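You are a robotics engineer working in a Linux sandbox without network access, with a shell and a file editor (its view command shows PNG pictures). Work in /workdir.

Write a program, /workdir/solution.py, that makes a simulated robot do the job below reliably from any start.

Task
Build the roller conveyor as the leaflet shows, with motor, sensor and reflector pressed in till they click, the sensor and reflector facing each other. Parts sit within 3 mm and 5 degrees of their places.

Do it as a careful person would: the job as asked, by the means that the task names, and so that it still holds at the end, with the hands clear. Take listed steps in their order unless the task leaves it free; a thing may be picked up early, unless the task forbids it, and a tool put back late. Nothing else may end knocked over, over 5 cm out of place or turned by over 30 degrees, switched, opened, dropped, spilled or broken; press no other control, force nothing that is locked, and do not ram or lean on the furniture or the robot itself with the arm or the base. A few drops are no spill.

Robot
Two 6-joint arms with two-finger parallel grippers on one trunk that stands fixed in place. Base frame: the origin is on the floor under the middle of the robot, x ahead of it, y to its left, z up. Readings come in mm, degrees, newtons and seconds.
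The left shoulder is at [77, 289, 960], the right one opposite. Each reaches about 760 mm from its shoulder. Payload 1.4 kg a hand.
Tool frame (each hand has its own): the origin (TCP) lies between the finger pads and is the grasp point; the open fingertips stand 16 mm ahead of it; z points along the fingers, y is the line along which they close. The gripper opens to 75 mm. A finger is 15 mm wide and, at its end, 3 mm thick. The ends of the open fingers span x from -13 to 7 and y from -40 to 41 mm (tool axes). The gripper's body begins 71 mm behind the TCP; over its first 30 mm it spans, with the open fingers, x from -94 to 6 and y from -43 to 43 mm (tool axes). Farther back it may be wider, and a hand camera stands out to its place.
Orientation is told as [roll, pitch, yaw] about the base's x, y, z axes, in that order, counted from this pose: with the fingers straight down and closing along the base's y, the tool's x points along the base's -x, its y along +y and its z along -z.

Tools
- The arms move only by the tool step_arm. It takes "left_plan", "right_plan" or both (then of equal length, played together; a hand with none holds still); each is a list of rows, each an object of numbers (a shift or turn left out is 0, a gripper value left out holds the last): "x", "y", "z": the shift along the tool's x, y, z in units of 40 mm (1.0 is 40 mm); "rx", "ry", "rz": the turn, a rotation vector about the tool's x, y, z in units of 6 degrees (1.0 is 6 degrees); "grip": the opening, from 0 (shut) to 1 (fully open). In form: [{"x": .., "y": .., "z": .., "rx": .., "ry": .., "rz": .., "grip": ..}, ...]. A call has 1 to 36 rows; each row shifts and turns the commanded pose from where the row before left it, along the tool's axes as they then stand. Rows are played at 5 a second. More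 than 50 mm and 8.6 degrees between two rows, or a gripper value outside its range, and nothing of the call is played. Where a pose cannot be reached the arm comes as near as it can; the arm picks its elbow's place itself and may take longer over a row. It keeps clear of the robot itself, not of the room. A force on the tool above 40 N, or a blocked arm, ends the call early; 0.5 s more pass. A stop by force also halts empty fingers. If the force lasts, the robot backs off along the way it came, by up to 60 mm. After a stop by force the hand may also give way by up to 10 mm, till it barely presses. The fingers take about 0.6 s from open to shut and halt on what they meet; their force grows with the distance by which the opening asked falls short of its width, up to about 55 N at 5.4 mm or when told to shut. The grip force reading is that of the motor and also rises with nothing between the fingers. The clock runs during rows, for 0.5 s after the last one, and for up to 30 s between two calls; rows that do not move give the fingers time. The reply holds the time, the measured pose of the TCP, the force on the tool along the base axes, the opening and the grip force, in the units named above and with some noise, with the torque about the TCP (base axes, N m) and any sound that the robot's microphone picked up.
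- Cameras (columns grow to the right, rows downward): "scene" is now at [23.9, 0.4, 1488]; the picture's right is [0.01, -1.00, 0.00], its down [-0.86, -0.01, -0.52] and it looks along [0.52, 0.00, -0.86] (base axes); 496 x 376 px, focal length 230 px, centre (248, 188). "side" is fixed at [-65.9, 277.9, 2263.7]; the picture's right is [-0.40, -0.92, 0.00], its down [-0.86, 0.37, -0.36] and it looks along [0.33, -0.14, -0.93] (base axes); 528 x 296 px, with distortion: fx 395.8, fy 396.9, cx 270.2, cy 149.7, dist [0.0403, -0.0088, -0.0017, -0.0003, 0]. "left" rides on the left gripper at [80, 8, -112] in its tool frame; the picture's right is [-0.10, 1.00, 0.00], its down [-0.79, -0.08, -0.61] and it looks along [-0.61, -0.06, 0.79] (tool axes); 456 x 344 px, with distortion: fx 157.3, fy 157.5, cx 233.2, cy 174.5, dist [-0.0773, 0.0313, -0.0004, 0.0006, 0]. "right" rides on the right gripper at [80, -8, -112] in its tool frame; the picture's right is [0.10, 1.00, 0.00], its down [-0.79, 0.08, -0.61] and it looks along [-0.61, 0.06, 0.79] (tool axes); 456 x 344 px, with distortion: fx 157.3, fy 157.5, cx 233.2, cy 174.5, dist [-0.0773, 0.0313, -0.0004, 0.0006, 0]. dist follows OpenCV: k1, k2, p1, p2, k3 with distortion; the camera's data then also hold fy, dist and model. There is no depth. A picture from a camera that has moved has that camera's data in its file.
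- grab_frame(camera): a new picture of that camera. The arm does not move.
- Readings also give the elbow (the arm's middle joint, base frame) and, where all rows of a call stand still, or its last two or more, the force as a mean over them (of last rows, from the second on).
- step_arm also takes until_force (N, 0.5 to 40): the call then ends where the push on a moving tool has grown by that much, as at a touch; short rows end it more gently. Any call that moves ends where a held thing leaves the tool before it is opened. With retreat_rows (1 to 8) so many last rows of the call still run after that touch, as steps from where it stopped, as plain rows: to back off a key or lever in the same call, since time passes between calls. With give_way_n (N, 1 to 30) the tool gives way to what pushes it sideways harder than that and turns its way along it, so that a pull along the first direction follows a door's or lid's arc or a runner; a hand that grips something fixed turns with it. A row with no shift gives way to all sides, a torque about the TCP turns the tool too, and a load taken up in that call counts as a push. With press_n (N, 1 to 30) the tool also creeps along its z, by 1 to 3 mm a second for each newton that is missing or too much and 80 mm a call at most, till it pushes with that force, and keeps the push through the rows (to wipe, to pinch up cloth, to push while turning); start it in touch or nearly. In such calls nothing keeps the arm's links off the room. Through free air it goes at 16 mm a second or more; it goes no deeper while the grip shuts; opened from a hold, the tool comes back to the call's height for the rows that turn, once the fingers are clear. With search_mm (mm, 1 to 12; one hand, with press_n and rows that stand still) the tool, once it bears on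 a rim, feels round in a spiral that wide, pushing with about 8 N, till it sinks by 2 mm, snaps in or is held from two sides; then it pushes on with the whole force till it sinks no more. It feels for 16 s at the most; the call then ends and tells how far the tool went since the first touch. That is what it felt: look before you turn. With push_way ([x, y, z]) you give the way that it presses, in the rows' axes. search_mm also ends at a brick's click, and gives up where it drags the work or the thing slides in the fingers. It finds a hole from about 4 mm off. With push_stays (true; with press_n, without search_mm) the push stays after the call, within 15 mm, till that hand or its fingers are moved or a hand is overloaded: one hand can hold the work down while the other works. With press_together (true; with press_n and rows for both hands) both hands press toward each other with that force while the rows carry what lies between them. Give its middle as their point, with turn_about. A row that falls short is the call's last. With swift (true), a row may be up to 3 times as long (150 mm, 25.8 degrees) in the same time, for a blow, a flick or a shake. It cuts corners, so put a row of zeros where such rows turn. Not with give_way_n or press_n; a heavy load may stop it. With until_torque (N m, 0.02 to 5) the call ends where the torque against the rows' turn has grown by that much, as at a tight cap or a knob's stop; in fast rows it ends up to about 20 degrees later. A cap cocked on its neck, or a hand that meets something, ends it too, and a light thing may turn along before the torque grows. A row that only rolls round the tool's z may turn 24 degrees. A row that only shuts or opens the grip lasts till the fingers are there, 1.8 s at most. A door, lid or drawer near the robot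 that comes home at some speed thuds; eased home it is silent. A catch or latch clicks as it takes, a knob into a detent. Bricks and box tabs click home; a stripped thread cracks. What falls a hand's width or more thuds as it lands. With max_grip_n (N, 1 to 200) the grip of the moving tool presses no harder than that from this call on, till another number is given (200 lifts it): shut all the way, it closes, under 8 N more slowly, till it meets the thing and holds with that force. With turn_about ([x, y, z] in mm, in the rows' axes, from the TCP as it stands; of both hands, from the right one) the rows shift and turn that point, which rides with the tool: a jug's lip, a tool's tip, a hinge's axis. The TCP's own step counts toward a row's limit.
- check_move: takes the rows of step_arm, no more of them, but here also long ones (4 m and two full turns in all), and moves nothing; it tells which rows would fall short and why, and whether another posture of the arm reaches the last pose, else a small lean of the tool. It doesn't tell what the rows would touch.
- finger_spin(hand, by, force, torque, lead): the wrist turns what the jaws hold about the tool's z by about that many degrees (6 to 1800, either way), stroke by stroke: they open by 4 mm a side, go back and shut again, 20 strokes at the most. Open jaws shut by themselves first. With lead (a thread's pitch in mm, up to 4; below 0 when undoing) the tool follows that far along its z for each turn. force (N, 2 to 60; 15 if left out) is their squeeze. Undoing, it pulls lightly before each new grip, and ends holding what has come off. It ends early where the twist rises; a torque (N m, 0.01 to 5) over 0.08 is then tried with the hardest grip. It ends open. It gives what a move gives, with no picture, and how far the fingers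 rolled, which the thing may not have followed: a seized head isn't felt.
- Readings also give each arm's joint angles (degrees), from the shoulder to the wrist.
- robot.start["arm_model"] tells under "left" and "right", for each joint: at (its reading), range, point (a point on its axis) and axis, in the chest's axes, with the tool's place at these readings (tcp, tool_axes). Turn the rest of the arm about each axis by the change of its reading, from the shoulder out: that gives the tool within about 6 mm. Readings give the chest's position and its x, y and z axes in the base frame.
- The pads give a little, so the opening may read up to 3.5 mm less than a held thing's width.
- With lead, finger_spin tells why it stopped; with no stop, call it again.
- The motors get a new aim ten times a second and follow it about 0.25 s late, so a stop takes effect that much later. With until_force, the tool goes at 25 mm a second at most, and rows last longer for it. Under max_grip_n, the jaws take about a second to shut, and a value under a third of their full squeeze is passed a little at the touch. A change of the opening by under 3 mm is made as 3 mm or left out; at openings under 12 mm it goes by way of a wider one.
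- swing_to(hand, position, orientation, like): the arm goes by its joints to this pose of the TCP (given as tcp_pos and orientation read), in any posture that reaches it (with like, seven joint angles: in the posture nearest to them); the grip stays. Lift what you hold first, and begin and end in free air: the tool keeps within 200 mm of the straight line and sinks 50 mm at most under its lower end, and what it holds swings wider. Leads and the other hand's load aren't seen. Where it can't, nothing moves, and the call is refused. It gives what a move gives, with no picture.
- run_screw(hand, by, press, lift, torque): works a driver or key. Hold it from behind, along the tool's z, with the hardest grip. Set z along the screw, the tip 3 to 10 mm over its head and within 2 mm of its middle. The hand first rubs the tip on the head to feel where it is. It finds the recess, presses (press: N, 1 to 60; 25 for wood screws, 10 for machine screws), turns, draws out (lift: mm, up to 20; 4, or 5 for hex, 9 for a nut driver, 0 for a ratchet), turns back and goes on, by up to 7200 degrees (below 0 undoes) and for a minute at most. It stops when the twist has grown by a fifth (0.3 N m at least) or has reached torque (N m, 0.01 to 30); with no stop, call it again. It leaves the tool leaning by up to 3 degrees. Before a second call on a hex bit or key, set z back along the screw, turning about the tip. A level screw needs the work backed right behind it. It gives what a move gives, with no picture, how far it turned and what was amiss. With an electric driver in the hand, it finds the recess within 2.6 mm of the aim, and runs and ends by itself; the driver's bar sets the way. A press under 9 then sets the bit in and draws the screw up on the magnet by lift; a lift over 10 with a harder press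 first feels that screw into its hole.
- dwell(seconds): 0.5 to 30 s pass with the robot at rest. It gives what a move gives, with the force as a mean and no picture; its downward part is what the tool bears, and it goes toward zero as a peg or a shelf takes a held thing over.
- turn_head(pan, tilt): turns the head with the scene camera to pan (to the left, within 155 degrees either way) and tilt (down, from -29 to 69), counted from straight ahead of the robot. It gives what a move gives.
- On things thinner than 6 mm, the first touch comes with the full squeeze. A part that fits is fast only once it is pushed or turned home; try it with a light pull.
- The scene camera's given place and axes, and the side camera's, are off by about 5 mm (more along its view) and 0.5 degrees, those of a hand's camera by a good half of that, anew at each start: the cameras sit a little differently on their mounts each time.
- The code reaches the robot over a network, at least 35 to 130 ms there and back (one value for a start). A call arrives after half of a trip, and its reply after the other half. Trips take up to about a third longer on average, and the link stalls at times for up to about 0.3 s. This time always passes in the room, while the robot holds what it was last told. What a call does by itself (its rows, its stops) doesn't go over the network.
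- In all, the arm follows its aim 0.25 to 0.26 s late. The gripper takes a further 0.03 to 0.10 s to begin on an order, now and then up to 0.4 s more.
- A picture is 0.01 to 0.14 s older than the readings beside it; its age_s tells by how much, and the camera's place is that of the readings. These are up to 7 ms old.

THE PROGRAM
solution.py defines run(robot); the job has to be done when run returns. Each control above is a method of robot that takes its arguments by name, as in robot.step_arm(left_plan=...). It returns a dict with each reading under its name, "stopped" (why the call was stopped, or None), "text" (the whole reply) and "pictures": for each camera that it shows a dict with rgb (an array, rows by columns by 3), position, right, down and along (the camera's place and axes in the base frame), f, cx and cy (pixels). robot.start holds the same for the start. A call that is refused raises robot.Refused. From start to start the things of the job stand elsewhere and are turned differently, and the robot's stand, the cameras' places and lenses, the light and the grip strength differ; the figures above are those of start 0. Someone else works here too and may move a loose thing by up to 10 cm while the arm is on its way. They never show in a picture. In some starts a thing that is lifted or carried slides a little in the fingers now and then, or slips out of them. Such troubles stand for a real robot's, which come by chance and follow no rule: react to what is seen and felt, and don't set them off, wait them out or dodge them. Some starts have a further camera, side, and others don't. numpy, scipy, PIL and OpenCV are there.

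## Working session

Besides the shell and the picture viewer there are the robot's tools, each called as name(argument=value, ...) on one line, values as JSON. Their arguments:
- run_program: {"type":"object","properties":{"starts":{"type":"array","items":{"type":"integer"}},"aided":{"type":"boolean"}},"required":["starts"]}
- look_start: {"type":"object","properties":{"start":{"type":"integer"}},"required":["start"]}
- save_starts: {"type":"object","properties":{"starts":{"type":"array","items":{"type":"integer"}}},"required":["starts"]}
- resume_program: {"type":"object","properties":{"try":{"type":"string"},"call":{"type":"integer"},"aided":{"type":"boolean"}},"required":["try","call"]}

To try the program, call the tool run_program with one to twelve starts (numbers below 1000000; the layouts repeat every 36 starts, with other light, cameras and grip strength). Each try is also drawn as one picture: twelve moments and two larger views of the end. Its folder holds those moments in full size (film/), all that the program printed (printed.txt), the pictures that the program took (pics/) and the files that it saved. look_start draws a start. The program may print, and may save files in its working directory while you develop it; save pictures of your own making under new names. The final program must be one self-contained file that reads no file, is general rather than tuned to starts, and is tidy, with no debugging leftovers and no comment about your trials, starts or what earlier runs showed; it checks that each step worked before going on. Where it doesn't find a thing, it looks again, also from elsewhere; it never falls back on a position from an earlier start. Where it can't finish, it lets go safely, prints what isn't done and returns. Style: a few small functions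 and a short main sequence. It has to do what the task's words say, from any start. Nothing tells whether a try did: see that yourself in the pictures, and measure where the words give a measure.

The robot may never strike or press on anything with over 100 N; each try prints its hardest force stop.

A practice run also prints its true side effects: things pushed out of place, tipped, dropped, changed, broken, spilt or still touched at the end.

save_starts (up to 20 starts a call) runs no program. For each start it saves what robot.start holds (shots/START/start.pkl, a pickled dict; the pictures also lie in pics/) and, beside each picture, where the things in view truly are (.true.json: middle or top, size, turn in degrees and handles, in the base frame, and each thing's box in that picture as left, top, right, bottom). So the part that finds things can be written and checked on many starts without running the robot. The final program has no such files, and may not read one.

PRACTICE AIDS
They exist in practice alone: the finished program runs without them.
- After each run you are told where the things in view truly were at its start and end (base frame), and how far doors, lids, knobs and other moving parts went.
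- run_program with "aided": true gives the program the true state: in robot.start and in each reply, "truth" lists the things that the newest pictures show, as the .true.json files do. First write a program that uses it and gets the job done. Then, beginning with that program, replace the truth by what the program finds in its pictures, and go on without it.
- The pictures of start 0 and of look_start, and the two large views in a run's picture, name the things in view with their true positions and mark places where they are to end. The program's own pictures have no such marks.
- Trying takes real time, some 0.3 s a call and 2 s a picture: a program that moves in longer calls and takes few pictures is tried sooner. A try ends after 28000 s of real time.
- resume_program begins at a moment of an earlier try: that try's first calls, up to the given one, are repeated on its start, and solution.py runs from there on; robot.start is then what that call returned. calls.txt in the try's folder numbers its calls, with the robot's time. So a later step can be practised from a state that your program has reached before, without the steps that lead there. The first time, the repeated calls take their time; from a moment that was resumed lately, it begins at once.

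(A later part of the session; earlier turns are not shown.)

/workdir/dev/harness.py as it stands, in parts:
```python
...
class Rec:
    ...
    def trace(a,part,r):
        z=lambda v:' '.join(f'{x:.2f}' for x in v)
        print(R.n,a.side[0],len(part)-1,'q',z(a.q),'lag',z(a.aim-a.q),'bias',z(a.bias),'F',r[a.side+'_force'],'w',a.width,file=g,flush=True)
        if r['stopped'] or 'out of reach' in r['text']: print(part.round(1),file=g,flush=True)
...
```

```bash
cd /workdir/dev; cat > fr1.py <<'E'
import glob,sys,numpy as np
np.set_printoptions(precision=2,suppress=True,linewidth=170)
ALL=[]
for d in sorted(glob.glob('/workdir/runs/024*')):
    last={}; R={'l':[],'r':[]}
    for l in open(d+'/trace.txt'):
        p=l.split()
        if len(p)<25 or p[3]!='q': continue
        q=np.array(p[4:10],float); lag=np.array(p[11:17],float); b=np.array(p[18:24],float); a=p[1]
        if a in last and np.abs(lag).max()<4 and np.abs(b).max()<3:
            dq=q-last[a]; R[a].append(np.r_[dq,lag,q,int(p[2]),b])
        last[a]=q
    for a in 'lr':
        X=np.array(R[a]); 
        if len(X)<60: continue
        X=X[X[:,18]<=9]; ALL.append(X); up=[np.median(X[X[:,j]>0.25,6+j]) for j in range(6)]; dn=[np.median(X[X[:,j]<-0.25,6+j]) for j in range(6)]
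        print(d[-8:],a,len(X),'band',(np.array(up)-dn)/2,'mid',(np.array(up)+dn)/2)
X=np.concatenate(ALL)
for lo,hi in((-70,-50),(-50,-35),(-35,-15),(-15,10),(10,35),(35,80)):
    Y=X[(X[:,14]>lo)&(X[:,14]<=hi)]; up=[np.median(Y[Y[:,j]>0.25,6+j]) for j in range(6)]; dn=[np.median(Y[Y[:,j]<-0.25,6+j]) for j in range(6)]
    sd=[np.subtract(*np.percentile(Y[Y[:,j]>0.25,6+j],[84,16]))/2 for j in range(6)]
    print(lo,hi,len(Y),'band',(np.array(up)-dn)/2,'mid',(np.array(up)+dn)/2,'sd',np.array(sd))
E
python fr1.py 2>/dev/null
```

```text
4_start1 l 96 band [0.55 1.2  0.63 0.49 0.7  0.54] mid [ 0.08 -0.07 -1.85  1.47 -0.75 -0.58]
4_start1 r 94 band [0.44 1.45 0.73 0.56 0.58 0.42] mid [-0.07 -0.22 -0.63  0.31 -0.07 -0.02]
_start10 l 164 band [0.6  1.21 0.89 0.69 0.58 0.41] mid [-0.08 -0.18 -0.3  -0.06 -0.01 -0.04]
_start10 r 110 band [0.6  1.47 0.77 0.38 0.8  0.83] mid [ 0.   -0.01 -1.1   0.33 -0.23 -0.45]
_start11 l 36 band [ nan 1.46 0.82 0.43 0.65 0.66] mid [  nan -0.84 -0.07  0.35 -0.25 -0.09]
_start12 l 125 band [0.43 1.51 0.76 0.6  0.58 0.51] mid [ 0.01 -0.44  0.14 -0.17 -0.25  0.06]
_start12 r 160 band [0.38 1.58 0.6  0.76 0.56 0.66] mid [-0.13 -0.21 -0.29  0.08 -0.12  0.09]
4_start5 l 82 band [0.41 1.18 0.64 0.45 0.53 0.5 ] mid [-0.06 -0.58 -0.06  0.11 -0.06 -0.04]
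4_start5 r 241 band [0.42 1.44 1.07 0.73 0.74 0.57] mid [ 0.14  0.12 -0.73  0.41 -0.12 -0.11]
4_start6 l 87 band [0.36 1.65 0.77 0.66 0.6  0.58] mid [-0.2  -0.61  0.24 -0.49 -0.09  0.23]
4_start6 r 81 band [0.52 1.35 0.71 0.76 0.72 0.54] mid [ 0.1  -0.02 -0.62  0.2   0.05 -0.09]
4_start7 l 248 band [0.6  1.31 0.8  0.61 0.56 0.52] mid [ 0.08  0.16  0.17 -0.4  -0.03 -0.38]
4_start8 l 89 band [0.61 1.41 0.79 0.61 0.54 0.78] mid [ 0.08 -0.22 -0.11 -0.18  0.02 -0.07]
4_start8 r 106 band [0.53 1.34 0.46 0.48 0.65 0.47] mid [ 0.1  -0.37  0.18 -0.42  0.05 -0.03]
4_start9 l 134 band [0.33 1.32 0.71 0.61 0.8  0.55] mid [-0.11 -0.35  0.2  -0.3   0.08  0.15]
4_start9 r 80 band [0.33 1.68 0.68 0.76 0.67 0.45] mid [-0.22 -0.33  0.09 -0.16  0.07  0.06]
-70 -50 48 band [0.43 1.8  0.7  0.33 1.14 0.56] mid [ 0.09 -0.59  0.67 -0.95 -0.4  -0.01] sd [0.07 0.82 0.95 1.1  0.39 0.03]
-50 -35 339 band [0.28 1.55 0.62 0.64 0.66 0.56] mid [-0.06 -0.19 -0.51  0.01 -0.12  0.01] sd [0.35 0.5  1.31 0.86 0.37 0.19]
-35 -15 418 band [0.5  1.64 0.75 0.56 0.69 0.48] mid [ 0.02 -0.2  -0.5   0.24 -0.18 -0.03] sd [0.17 0.46 0.81 0.58 0.63 0.18]
-15 10 503 band [0.5  1.44 0.83 0.61 0.65 0.55] mid [ 0.01 -0.18 -0.27  0.12 -0.06 -0.1 ] sd [0.29 0.43 0.72 0.66 0.44 0.28]
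10 35 471 band [0.56 1.25 0.76 0.62 0.58 0.55] mid [ 0.06 -0.12  0.05 -0.22 -0.04 -0.31] sd [0.44 0.47 0.4  0.9  0.63 0.33]
35 80 154 band [0.49 1.01 0.68 0.74 0.57 0.41] mid [ 0.06 -0.2  -0.18 -0.16  0.01 -0.07] sd [0.2  0.28 0.26 0.32 0.26 0.3 ]
```

```bash
cd /workdir; ls; ls dev; wc -l src/*.py
```

```text
dev
pics
runs
shots
solution.py
src
start0
view
__pycache__
aid.py
ba.py
bl.pkl
bl.py
bl2.py
bl3.py
build.py
c1.py
c2.py
c3.py
c4.py
c5.py
c6.py
c7.py
c8.py
c9.py
close.py
col.pkl
core.py
d1.py
d2.py
d3.py
d4.py
d5.py
d6.py
d7.py
d8.py
data.py
dr.py
draw.py
e1.py
e2.py
ed.py
f1.py
f2.py
final.py
fr1.py
harness.py
k1.py
kerr.pkl
kin.py
lay.py
lg.py
m0.py
m1.py
m2.py
m3.py
m4.py
m5.py
m6.py
n1.py
n2.py
o1.py
o_frame.pkl
o_ller.pkl
o_otor.pkl
o_rail.pkl
o_stop.pkl
pic.py
pl1.py
pl2.py
plot.py
pr1.py
probe.py
rec.py
run_survey.py
s1.py
s2.py
s3.py
s4.py
s5.py
s6.py
s7.py
sheet.py
sight.pkl
sight2.pkl
sm.py
st1.py
stub.py
t1.py
t2.py
t3.py
t4.py
t5.py
tr.py
tv.py
up.py
v1.py
v2.py
v3.py
v4.py
vis.py
z.py
   68 src/p1_base.py
  166 src/p2_arm.py
  245 src/p3_shapes.py
  164 src/p4_plan.py
  141 src/p5_vision.py
  282 src/p6_hand.py
  206 src/p7_find.py
  133 src/p8_cell.py
  378 src/p9_work.py
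 1783 total
```

```bash
cd /workdir/src; cat p1_base.py p2_arm.py p3_shapes.py
```

```text
"""Build the roller conveyor of the leaflet with two arms and their hand cameras."""
import contextlib
import copy
import itertools
import re
from collections import namedtuple

import cv2
import numpy as np
from numpy.linalg import inv, norm

cv2.setNumThreads(1)

TABLE = 740.0
DOWN = np.diag([-1.0, 1.0, -1.0, 1.0])     # tool axes with the fingers straight down


class Trouble(Exception):
    """A step did not work."""


# ---------------------------------------------------------------- poses (4 x 4, mm and degrees)

def shift(x=0.0, y=0.0, z=0.0):
    x, y, z = np.broadcast_arrays(x, y, z)
    T = np.tile(np.eye(4), x.shape + (1, 1))
    T[..., :3, 3] = np.stack([x, y, z], -1)
    return T


def turn(axis, degrees):
    a = np.radians(degrees)
    i, j = ('xyz'.index(axis) + 1) % 3, ('xyz'.index(axis) + 2) % 3
    T = np.tile(np.eye(4), np.shape(a) + (1, 1))
    T[..., i, i] = T[..., j, j] = np.cos(a)
    T[..., j, i], T[..., i, j] = np.sin(a), -np.sin(a)
    return T


def flat(x, y, z, yaw):
    return shift(x, y, z) @ turn('z', yaw)


def twist(v):
    """The pose of a small motion: shift in mm, rotation vector in radians."""
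    T = shift(*v[:3])
    T[:3, :3] = cv2.Rodrigues(np.array(v[3:], float))[0]
    return T


def untwist(T):
    return np.r_[T[:3, 3], cv2.Rodrigues(np.ascontiguousarray(T[:3, :3]))[0].ravel()]


def apply(T, points):
    return points @ np.swapaxes(T[..., :3, :3], -1, -2) + T[..., None, :3, 3]


def yaw_of(T):
    return np.degrees(np.arctan2(T[..., 1, 0], T[..., 0, 0]))


def gap(A, B):
    """How far apart two poses are, in mm and in degrees."""
    d = untwist(inv(A) @ B)
    return norm(d[:3]), np.degrees(norm(d[3:]))


# ---------------------------------------------------------------- the arms

class Chain:
    """Kinematics of one arm. Joints count alike for both arms, from the upright reference posture."""

    REFERENCE = np.array([0, 0, 90, 90, 90, 0.0])
    USED = [0, 1, 3, 4, 5, 6]

    def __init__(self, start, side):
        model = start['arm_model'][side]
        points, axes = (np.array(model[k], float)[self.USED] for k in ('point', 'axis'))
        points += start['chest position']
        tcp = np.add(model['tcp'], start['chest position'])
        for i, angle in enumerate(self.REFERENCE - np.array(model['at'])[self.USED]):
            R = cv2.Rodrigues(axes[i] * np.radians(angle))[0]
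            tcp = R @ (tcp - points[i]) + points[i]
            points[i + 1:] = (points[i + 1:] - points[i]) @ R.T + points[i]
            axes[i + 1:] = axes[i + 1:] @ R.T
        self.sign = np.sign(axes.sum(1))
        self.base = np.r_[points[0, :2], points[1, 2]]
        self.place = shift(*self.base)
        wrist = np.r_[points[3, :2], points[4, 2]]
        self.links = np.diff([self.base, points[1], points[2], points[3], wrist, tcp], axis=0) * [1, 0, 1]
        self.low, self.high = np.sort(self.joints(np.array(model['range']).T), axis=0)

    def joints(self, reading):
        return (np.array(reading)[..., self.USED] - self.REFERENCE) * self.sign

    def frames(self, q):
        """The frames of the six joints and of the tool."""
        q = np.asarray(q, float)
        T, out = self.place, []
        for i, (axis, link) in enumerate(zip('zyyyxz', [np.zeros(3), *self.links[:4], np.zeros(3)])):
            T = T @ shift(*link) @ turn(axis, q[..., i])
            out.append(T)
        return np.stack(out + [T @ shift(*self.links[4]) @ DOWN], -3)

    def pose(self, q):
        return self.frames(q)[..., 6, :, :]

    def solve(self, T):
        """Joint angles for tool poses, NaN where the arm is too short."""
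        W = inv(self.place) @ T @ DOWN @ shift(*-self.links[4])
        x, y, z = np.moveaxis(W[..., :3, 3], -1, 0)
        heading = np.arctan2(y, x)
        M = turn('z', -np.degrees(heading)) @ W
        pitch = np.arctan2(M[..., 0, 2], M[..., 2, 2])
        r = np.hypot(x, y) - self.links[0, 0] - self.links[3, 2] * np.sin(pitch)
        z = z - self.links[3, 2] * np.cos(pitch)
        a, b = norm(self.links[1]), norm(self.links[2])
        with np.errstate(invalid='ignore'):
            bend = np.arccos((r * r + z * z - a * a - b * b) / (2 * a * b))
        shoulder = np.arctan2(r, z) - np.arctan2(b * np.sin(bend), a + b * np.cos(bend))
        elbow = bend - np.arctan2(self.links[2, 0], self.links[2, 2])
        return np.degrees(np.stack([heading, shoulder, elbow, pitch - shoulder - elbow,
                                    -np.arcsin(np.clip(M[..., 1, 2], -1, 1)),
                                    np.arctan2(M[..., 1, 0], M[..., 1, 1])], -1))

    def levers(self, q, point):
        """Rows of [motion of the point in mm, axis] for a radian of each joint."""
        F = self.frames(q)[..., :6, :, :]
        axes = np.stack([F[..., i, :3, k] for i, k in enumerate([2, 1, 1, 1, 0, 2])], -2)
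        return np.concatenate([np.cross(axes, np.asarray(point)[..., None, :] - F[..., :3, 3]), axes], -1)


STIFFNESS = np.array([80, 80, 80, 10, 10, 10]) * 1000.0      # N mm per radian
PLAY = np.array([0.17, 0, 0, 0, 0, 0])                       # degrees that a motor turns either way before its link follows


def paced(path, top=8.0):
    """Joint vectors along a path, one a row, that gather speed and lose it gently."""
    path = np.array(path)
    way = np.r_[0, np.cumsum(np.abs(np.diff(path, axis=0) * [1, 1, 1, 1.3, 1.3, 0.9]).max(1) + 1e-9)]
    steps = [0.5]
    while 2 * sum(steps) < way[-1]:
        steps.append(min(steps[-1] + 1.3, top))
    marks = np.cumsum(steps + steps[::-1] if way[-1] > 0.6 else [1])
    return list(np.array([np.interp(marks * way[-1] / marks[-1], way, joint) for joint in path.T]).T)


class Drive:
    """Moves one arm's joints, as they are read. Friction makes each joint trail its aim by a band."""

    def __init__(self, robot, side):
        self.robot, self.side = robot, side
        self.model = Chain(robot.start, side)
        self.q = self.reading = self.aim = self.model.joints(robot.start[side + '_joint angles'])
        self.read(robot.start)
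        self.bias = np.zeros(6)      # the middle of the band, from the reading
        self.clicked = False

    def read(self, reply):
        roll, pitch, yaw = reply[self.side + '_orientation']
        T = shift(*reply[self.side + '_tcp_pos']) @ turn('z', yaw) @ turn('y', pitch) @ turn('x', roll) @ DOWN
        rough, fine = self.model.joints(reply[self.side + '_joint angles']), self.model.solve(T)
        self.accept(fine if np.abs(fine - rough).max() < 0.3 else rough)
        self.width = reply[self.side + '_grip_width']

    def accept(self, reading):
        self.reading, self.q = reading, np.clip(self.q, reading - PLAY, reading + PLAY)

    @property
    def band(self):
        reach = norm(self.model.frames(self.q)[3, :2, 3] - self.model.base[:2])
        return np.array([0.47, np.interp(reach, (270, 490), (0.95, 1.5)), 0.7, 0.62, 0.6, 0.5])

    def grip(self, opening):
        self.play([self.aim] * 2, opening)

    def relax(self):
        """Stop pushing."""
        self.play(np.linspace(self.aim, self.q + self.bias, 3)[1:])

    def bend(self, force, point):
        """How far the joints' springs bend when a point that rides with the tool pushes with this force."""
        return np.degrees(self.model.levers(self.q, apply(self.model.pose(self.q), point[None])[0])[:, :3] @ force / STIFFNESS)

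    def push(self, *bends):
        """Press on what the tool touches, by aiming each joint beyond its place."""
        aims = self.q + self.bias + bends + np.clip(3 * np.array(bends), -self.band, self.band)
        self.play([*np.linspace(self.aim, aims[0], 5)[1:], *aims, aims[-1]])

    def swing(self, q):
        """Go to these joints through free air; afterwards the aim is known exactly."""
        T = self.model.pose(q) @ DOWN
        angles = np.degrees([np.arctan2(T[2, 1], T[2, 2]), -np.arcsin(T[2, 0]), np.arctan2(T[1, 0], T[0, 0])])
        self.read(self.robot.swing_to(hand=self.side, position=T[:3, 3].tolist(), orientation=angles.tolist()))
        self.aim, self.bias = q, np.zeros(6)

    def play(self, aims, opening=None):
        """Send the aim through these joint vectors, one row each or more where a step is too long."""
        rows, last = [], self.aim
        for aim in np.clip(aims, self.model.low + 1, self.model.high - 1):
            poses = self.model.pose(np.linspace(last, aim, 9))
            mm, degrees = 8 * np.max([gap(A, B) for A, B in zip(poses, poses[1:])], 0)
            count = int(max(mm / 45, degrees / 8, np.abs(aim - last).max() / 9)) + 1
            rows += list(np.linspace(last, aim, count + 1)[1:])
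            last = aim
        for first in range(0, len(rows), 36):
            part = np.array([self.aim] + rows[first:first + 36])
            poses = self.model.pose(part)
            steps = [untwist(T) / np.repeat([40, np.radians(6)], 3) for T in inv(poses[:-1]) @ poses[1:]]
            plan = [dict(zip(('x', 'y', 'z', 'rx', 'ry', 'rz'), s.tolist())) for s in steps]
            if opening is not None:
                plan[0]['grip'] = float(opening) / 75
            reply = self.robot.step_arm(**{self.side + '_plan': plan})
            self.read(reply)
            self.aim = part[-1]
            self.clicked |= bool(re.search('heard:.*(snap|click)', reply['text']))
            trace(self, part, reply)  #dbg
            if reply['stopped'] or 'out of reach' in reply['text']:
                self.aim, self.bias = self.reading, np.zeros(6)
                raise Trouble(f'the {self.side} arm was held up')

    def follow(self, path, opening=None, bend=None):
        """Lead the joints along a path, each aim ahead of its joint by the band. In free air, learn where that lies."""
        band, before, last, lead, aims = self.band, self.q, self.q, np.zeros(6), []
        for q in path:
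            goes = np.abs(q - last) > [0.03, 0.04, 0.04, 0.06, 0.06, 0.08]
            lead, last = np.where(goes, np.sign(q - last) * band, lead), np.where(goes, q, last)
            aims.append(last + lead + self.bias + (0 if bend is None else bend))
        self.play(aims + aims[-1:], opening)
        if bend is None:
            ahead = self.aim - self.q
            went = ((self.q - before) * lead > 0) & (np.abs(self.q - before) > 0.1) & (np.abs(lead) >= band)
            self.bias = np.clip(self.bias + 0.4 * went * (ahead - lead - self.bias), ahead - 1.4 * band, ahead + 1.4 * band)
# ---------------------------------------------------------------- shapes of the things

class Solid:
    """A convex polygon drawn out along an axis."""

    def __init__(self, colour, polygon, low, high, axis=2, smooth=False):
        polygon = np.array(polygon, np.float32)
        polygon = polygon if cv2.contourArea(polygon, True) > 0 else polygon[::-1]
        e = np.eye(3)[axis]
        ring = polygon @ np.eye(3)[[(axis + 1) % 3, (axis + 2) % 3]]
        A, B = ring + low * e, ring + high * e
        N = np.cross(np.roll(ring, -1, 0) - ring, e)
        N /= norm(N, axis=1)[:, None]
        self.colour, self.corners, self.axis = colour, np.r_[A, B], e
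        self.planes = np.r_[np.c_[N, (N * A).sum(1)], [np.r_[e, high], np.r_[-e, -low]]]
        self.edges = []      # two ends, the normals of the two faces, whether it shows only as an outline
        for i in range(len(N)):
            self.edges += [(A[i - 1], A[i], N[i - 1], -e, False), (B[i - 1], B[i], N[i - 1], e, False),
                           (A[i], B[i], N[i - 1], N[i], smooth)]

    def holds(self, points, slack=0.0):
        return (points @ self.planes[:, :3].T - self.planes[:, 3]).max(1) < slack

    def patches(self, step):
        """Rows of [point, normal, area] spread over the faces."""
        for plane in self.planes:
            n = plane[:3]
            u = np.roll(self.axis, 1) if abs(n @ self.axis) > 0.5 else self.axis
            axes = np.array([u, np.cross(n, u)])
            face = self.corners[np.abs(self.corners @ n - plane[3]) < 1e-3] @ axes.T
            size = np.ptp(face, axis=0)
            counts = np.ceil(size / step).astype(int)
            cells = (np.array(list(np.ndindex(*counts))) + 0.5) * size / counts + face.min(0)
            for point in cells @ axes + n * plane[3]:
                if self.holds(point[None], 1e-3)[0]:
                    yield np.r_[point, n, (size / counts).prod()]


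def box(colour, x, y, z):
    """Each extent is a pair of bounds or a half width."""
    (x0, x1), (y0, y1) = [(-v, v) if np.isscalar(v) else v for v in (x, y)]
    return Solid(colour, [(x0, y0), (x1, y0), (x1, y1), (x0, y1)], *z)


def circle(a, b, radius, count):
    t = np.arange(count) * 2 * np.pi / count
    return np.c_[np.cos(t), np.sin(t)] * radius * (1 + (np.pi / count) ** 2 / 4) + (a, b)


def rod(colour, a, b, radius, low, high, axis=2, count=8):
    return Solid(colour, circle(a, b, radius, count), low, high, axis, smooth=True)


def socket(colour, x, y, outer, wall, z):
    (x0, x1), (y0, y1) = (x - outer[0], x + outer[0]), (y - outer[1], y + outer[1])
    return ([box(colour, (x0, x1), span, z) for span in ((y0, y0 + wall), (y1 - wall, y1))]
            + [box(colour, span, (y0 + wall, y1 - wall), z) for span in ((x0, x0 + wall), (x1 - wall, x1))])


def hole(x, y, z, radius):
    """The edges round a hole in a level face."""
    points, up = np.c_[circle(x, y, radius, 10), np.full(10, z)], np.array([0, 0, 1.0])
    return [(points[i - 1], points[i], up, up, False) for i in range(10)]


class Shape:
    """Points along the edges and on the faces of some solids, to be compared with pictures."""

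    def __init__(self, solids, marks=(), step=5.0):
        self.solids = solids
        self.corners = np.concatenate([s.corners for s in solids])
        self.middle = (self.corners.min(0) + self.corners.max(0)) / 2
        self.radius = norm(self.corners - self.middle, axis=1).max()
        rows = []
        for a, b, n1, n2, smooth in [e for s in solids for e in s.edges] + list(marks):
            length = norm(b - a)
            count = max(1, round(length / step))
            rows += [np.r_[a + (b - a) * (k + 0.5) / count, (b - a) / length, n1, n2, smooth, length / count]
                     for k in range(count)]
        rows = np.array(rows)
        P, t, n1, n2 = (rows[:, i:i + 3] for i in (0, 3, 6, 9))
        bend = (n1 * n2).sum(1)[:, None]
        across = [(m * bend - n) / np.sqrt(np.maximum(1 - bend ** 2, 1e-9)) for m, n in ((n1, n2), (n2, n1))]
        first, second = self.holds(P + 0.05 * (n1 + across[0])), self.holds(P + 0.05 * (n2 + across[1]))
        ahead = self.holds(P + 0.05 * (n1 + n2))
        keep = (~first & ~second & ~ahead) | ((first ^ second) & ahead & (rows[:, 12] == 0))
        self.points, self.tangents, self.normals = P[keep], t[keep], np.stack([n1, n2])[:, keep]
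        self.smooth, self.lengths, self.drawn = rows[keep, 12] > 0, rows[keep, 13], bend[keep, 0] > 0.999
        faces = [(row, s.colour) for s in solids for row in s.patches(step if step < 4 else 2 * step)]
        faces = [(row, colour) for row, colour in faces if not self.holds(row[None, :3] + 0.05 * row[3:6])[0]]
        self.patches, self.colours = np.array([f[0] for f in faces]), np.array([f[1] for f in faces])

    def holds(self, points):
        return np.any([s.holds(points) for s in self.solids], 0)

    def hides(self, eye, points, grow=-0.08):
        """Which points the solids hide from the eye, all in the shape's frame."""
        hidden = np.zeros(len(points), bool)
        for solid in self.solids:
            N, d = solid.planes[:, :3], solid.planes[:, 3:] + grow
            here, there = N @ points.T - d, (N @ eye)[:, None] - d
            t = here / (here - there + 1e-12)
            enter = np.where(here > 0, np.where(there > 0, 2, t), 0).max(0)
            hidden |= enter < np.where((here <= 0) & (there > 0), t, 1).min(0)
        return hidden


def bed_shape():
    solids = [box('slate', 140, 105, (-7.5, 0))]
    solids += [rod('steel', x, y, 2.5, 0, 12.6) for x in (-80, 80) for y in (-61, 61)]
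    solids += socket('red', 40, 88, (10.5, 10.5), 3, (0, 12.2)) + socket('blue', 40, -88, (10.5, 10.5), 3, (0, 12.2))
    return Shape(solids + socket('steel', -80, 0, (17.6, 23.7), 2.4, (0, 4.6)))


def frame_shape():
    cuts = [(-106, 2.4)] + [(x, 3.4) for x in SLOTS] + [(106, 2.4)]
    ends = [-120] + [x + s * w for x, w in cuts for s in (-1, 1)] + [120]
    teeth = [Solid('steel', [(42.7, a), (55.6, a), (58.8, a + 2), (58.8, b - 2), (55.6, b), (42.7, b)], -3, 3, axis=1)
             for a, b in zip(ends[::2], ends[1::2])]
    pins = [rod('steel', x, 0, 2.5, 58.8, 69.7) for x in (-60, 60)]
    return Shape([box('steel', 120, 3, (0, 42.7)), box('steel', 120, (3, 26), (0, 5))] + teeth + pins,
                 hole(-80, 15, 5, 3.6) + hole(80, 15, 5, 3.6))


def roller_shape(colour):
    return Shape([rod(colour, 0, 0, 11, -40.5, 40.5, axis=0, count=16)]
                 + [rod('steel', 0, 0, 2.5, *span, axis=0) for span in ((-52, -40.5), (40.5, 52))], step=4)


def motor_shape():
    return Shape([box('black', 20, 14, (0, 30)), box('steel', 11, 14.1, (8.6, 30.1)),
                  rod('orange', 0, 21, 13, 25, 37, axis=0, count=16)], step=3)


def post_shape(*head):
    return Shape([box('steel', 7, 7, (0, 10)), box('steel', 12, 12, (10, 14)), box('steel', 7, 7, (14, 74)), *head], step=3)


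def leaflet_shape():
    face = np.array([(0, 0), (265, 135), (264, 137), (-1, 2)])
    return Shape([Solid('paper', face, -210, 210, axis=1)], step=12)


def grasps(width, points, pitches, spins=(0, 180), facing=np.eye(4)):
    """Tool poses on a part, with the pads' middle at these (x, z), each with its width and its cost."""
    return [(facing @ shift(x, 0, z) @ turn('z', spin) @ turn('y', pitch) @ DOWN @ shift(z=-PAD), width,
             extra + (min(abs(pitch), 45) / 30) ** 2)
            for x, z, extra in points for spin in spins for pitch in pitches]


def give(leans, skews=(0,), lean_cost=1.0):
    """Leans and skews of the hand which a part follows as the fingers shut, cheapest first, with their cost."""
    return sorted([(lean, skew, lean_cost * (lean / 12) ** 2 + (skew / 12) ** 2 + bool(lean or skew))
                   for lean in leans for skew in skews], key=lambda option: option[2])


def tipped(degrees, half_width):
    """A part's pose on one of its long bottom edges, from which it falls flat, and the cost of that."""
    edge = shift(y=-np.sign(degrees) * half_width)
    return edge @ turn('x', degrees) @ inv(edge), (degrees / 15) ** 2


class Kind:
    """What all things of one sort share. Parts lie along their x; posts face along it."""

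    def __init__(self, name, shape, bulk, grips=(), slack=give([0]), rests=(np.eye(4),), tips=(), half_turn=False):
        self.name, self.shape, self.slack, self.rests, self.half_turn = name, shape, slack, rests, half_turn
        self.tips = [(np.eye(4), 0), *tips]
        self.twins = [np.eye(4)] + [turn('z', 180)] * (not half_turn)      # turns after which it looks much the same
        self.marking = ()                        # the light and the dark colour that tell these apart
        self.bulk = np.array(bulk, float)        # rounded boxes: middle, half size, radius
        self.balls = np.c_[shape.points[::4], np.zeros(len(shape.points[::4]))]
        self.grips, self.widths, self.costs = [np.array(v) for v in zip(*grips)] or [None] * 3


PAD = 8.0                                        # the pads' middle lies this far ahead of the TCP
SLOTS = [-80, -40, 0, 40, 80]
PITCHES = [-50, -42, -34, -26, -18, -9, 0, 12, 24, 34]
ALL_ROUND = range(-180, 180, 9)
LEANS, SKEWS = [0, -10, 10, -20, 20, -30, 30], [0, -15, 15, -30, 30]
POST_PITCHES = [-66, -58] + PITCHES + [44]
POST_BULK = [(0, 0, 37, 7, 7, 37, 0), (0, 0, 12, 12, 12, 2, 0)]

BED = Kind('bed', bed_shape(), [(0, 0, -5, 140, 105, 5, 0), (40, 88, 6, 10.5, 10.5, 6, 0),
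                                (40, -88, 6, 10.5, 10.5, 6, 0), (-80, 0, 2, 17.6, 23.7, 2.6, 0)]
           + [(x, y, 6, 0, 0, 6, 2.5) for x in (-80, 80) for y in (-61, 61)], rests=[shift(z=11.3)])
LEAFLET = Kind('leaflet', leaflet_shape(), [(100 + z / 4, 0, z + 13, 100 - z / 4, 212, 14, 0) for z in range(0, 260, 27)])
MOUNT = Kind('mount', Shape([box('black', 160, 430, (0, 70))], step=60), [(0, 0, 35, 165, 430, 38, 0)])
CRADLE = Kind('cradle', Shape([box('wood', 115, 35, (0, 9))], step=7), [(0, 0, 6, 115, 35, 6.5, 0)], half_turn=True)
STAND = Kind('stand', Shape([box('wood', 60, 25, (0, 8))]), [(0, 0, 4, 60, 25, 4, 0), (0, 0, 9, 44, 12, 9, 0)],
             half_turn=True)
FRAME = Kind('side frame', frame_shape(),
             [(0, 0, 29.5, 120, 3, 29.5, 0), (0, 14.5, 2.5, 120, 11.5, 2.5, 0)]
             + [(x, 0, 63, 0, 0, 4.5, 2.5) for x in (-60, 60)],
             grasps(6, [(x, 40, (x / 40) ** 2) for x in (0, -20, 20, -55, 55, -95, 95)], PITCHES), give(LEANS, SKEWS))
RAIL = Kind('guide rail', Shape([box('yellow', 95, 7, (0, 16))], hole(-60, 0, 16, 3) + hole(60, 0, 16, 3)),
            [(0, 0, 8, 95, 7, 8, 0)],
            grasps(14, [(x, 11, (x / 30) ** 2) for x in (0, -30, 30, -70, 70)], PITCHES),
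            give(LEANS[:5], SKEWS), half_turn=True)
ROLLER, DRIVE_ROLLER = (
    Kind(name, roller_shape(colour), [(0, 0, 0, 34, 0, 0, 11), (0, 0, 0, 50, 0, 0, 2.5)],
         grasps(22, [(x, z, (x / 15) ** 2 + (z / 3) ** 2) for x in (0, -25, 25) for z in (0, 2.5, 4.5)], PITCHES),
         give(LEANS, SKEWS + [-45, 45], 0.5), [shift(z=11)], [tipped(a, 0) for a in (-20, 20)], True)
    for name, colour in (('steel roller', 'steel'), ('drive roller', 'green')))
STOP = Kind('end stop', Shape([box('red', 56, 1.8, (14, 59.8)), box('red', 41.4, 7, (0, 14)),
                               box('black', 30, 5.5, (42, 60))], step=4),
            [(0, 0, 37, 56, 2, 23, 0), (0, 0, 7, 41.5, 7, 7, 0), (0, 0, 51, 30, 5.5, 9, 0)],
            grasps(11, [(x, 50, (x / 15) ** 2) for x in (0, -18, 18)], PITCHES), give(LEANS, SKEWS), half_turn=True)
MOTOR = Kind('motor', motor_shape(), [(0, 0, 15, 20, 14, 15, 0), (31, 0, 21, 3, 8, 8, 4)],
             grasps(28, [(0, 20, 0)], PITCHES)
             + grasps(57, [(0, 0, 1)], ALL_ROUND, facing=flat(8.5, 0, 19, 90))
             + [g for s in (-90, 90) for g in grasps(30, [(0, 3, 0)], PITCHES, facing=shift(z=15) @ turn('x', s))],
             give(LEANS[:5], SKEWS), [np.eye(4), shift(z=31.7) @ turn('y', -5.1) @ turn('x', 180)]
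             + [shift(z=14) @ turn('x', s) for s in (-90, 90)],
             [tipped(a, 14) for a in (-25, -12, 12, 25)])
SENSOR = Kind('sensor', post_shape(box('blue', 13, 10, (74, 104)), box('paper', (-9.3, 0.5), 2.9, (104, 104.2)),
                                   Solid('paper', [(0.5, -7.7), (11.4, 0), (0.5, 7.7)], 104, 104.2)),
              POST_BULK + [(1, 0, 89, 14, 10, 15, 0)],
              grasps(20, [(0, 88, 0)], POST_PITCHES) + grasps(14, [(0, 55, 1)], POST_PITCHES[:4], (0, 90, 180, 270))
              + grasps(27, [(0.5, 92, 1)], POST_PITCHES, (90, 270)), give([0, -6, 6]))
REFLECTOR = Kind('reflector', post_shape(box('black', 5, 14, (74, 104)), box('red', (5, 7), 13, (75, 103))),
                 POST_BULK + [(1, 0, 89, 6, 14, 15, 0)],
                 grasps(28, [(0, 88, 0.5)], POST_PITCHES) + grasps(14, [(0, 55, 1)], POST_PITCHES[:4], (0, 90, 180, 270))
                 + grasps(12, [(1, 88, 0)], POST_PITCHES, (90, 270)), give([0, -6, 6]))
LEAFLET.twins, MOTOR.twins = [np.eye(4)], [shift(z=15) @ turn('x', a) @ shift(z=-15) for a in (0, 90, 180, 270)]
MOTOR.marking, SENSOR.marking, REFLECTOR.marking = ('steel', 'black'), ('paper', 'blue'), ('red', 'black')


class Thing:
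    def __init__(self, kind, pose):
        self.kind, self.pose = kind, pose
        self.fitted = False
        self.votes = 0.0         # for each of its twins, from close views
        self.failed = []         # grasps that did not work on it

    @property
    def middle(self):
        return apply(self.pose, self.kind.shape.middle[None])[0]

    def spots(self, count=12):
        """Some points spread over the thing."""
        points = self.kind.shape.points
        return apply(self.pose, points[np.linspace(0, len(points) - 1, count).astype(int)])
```

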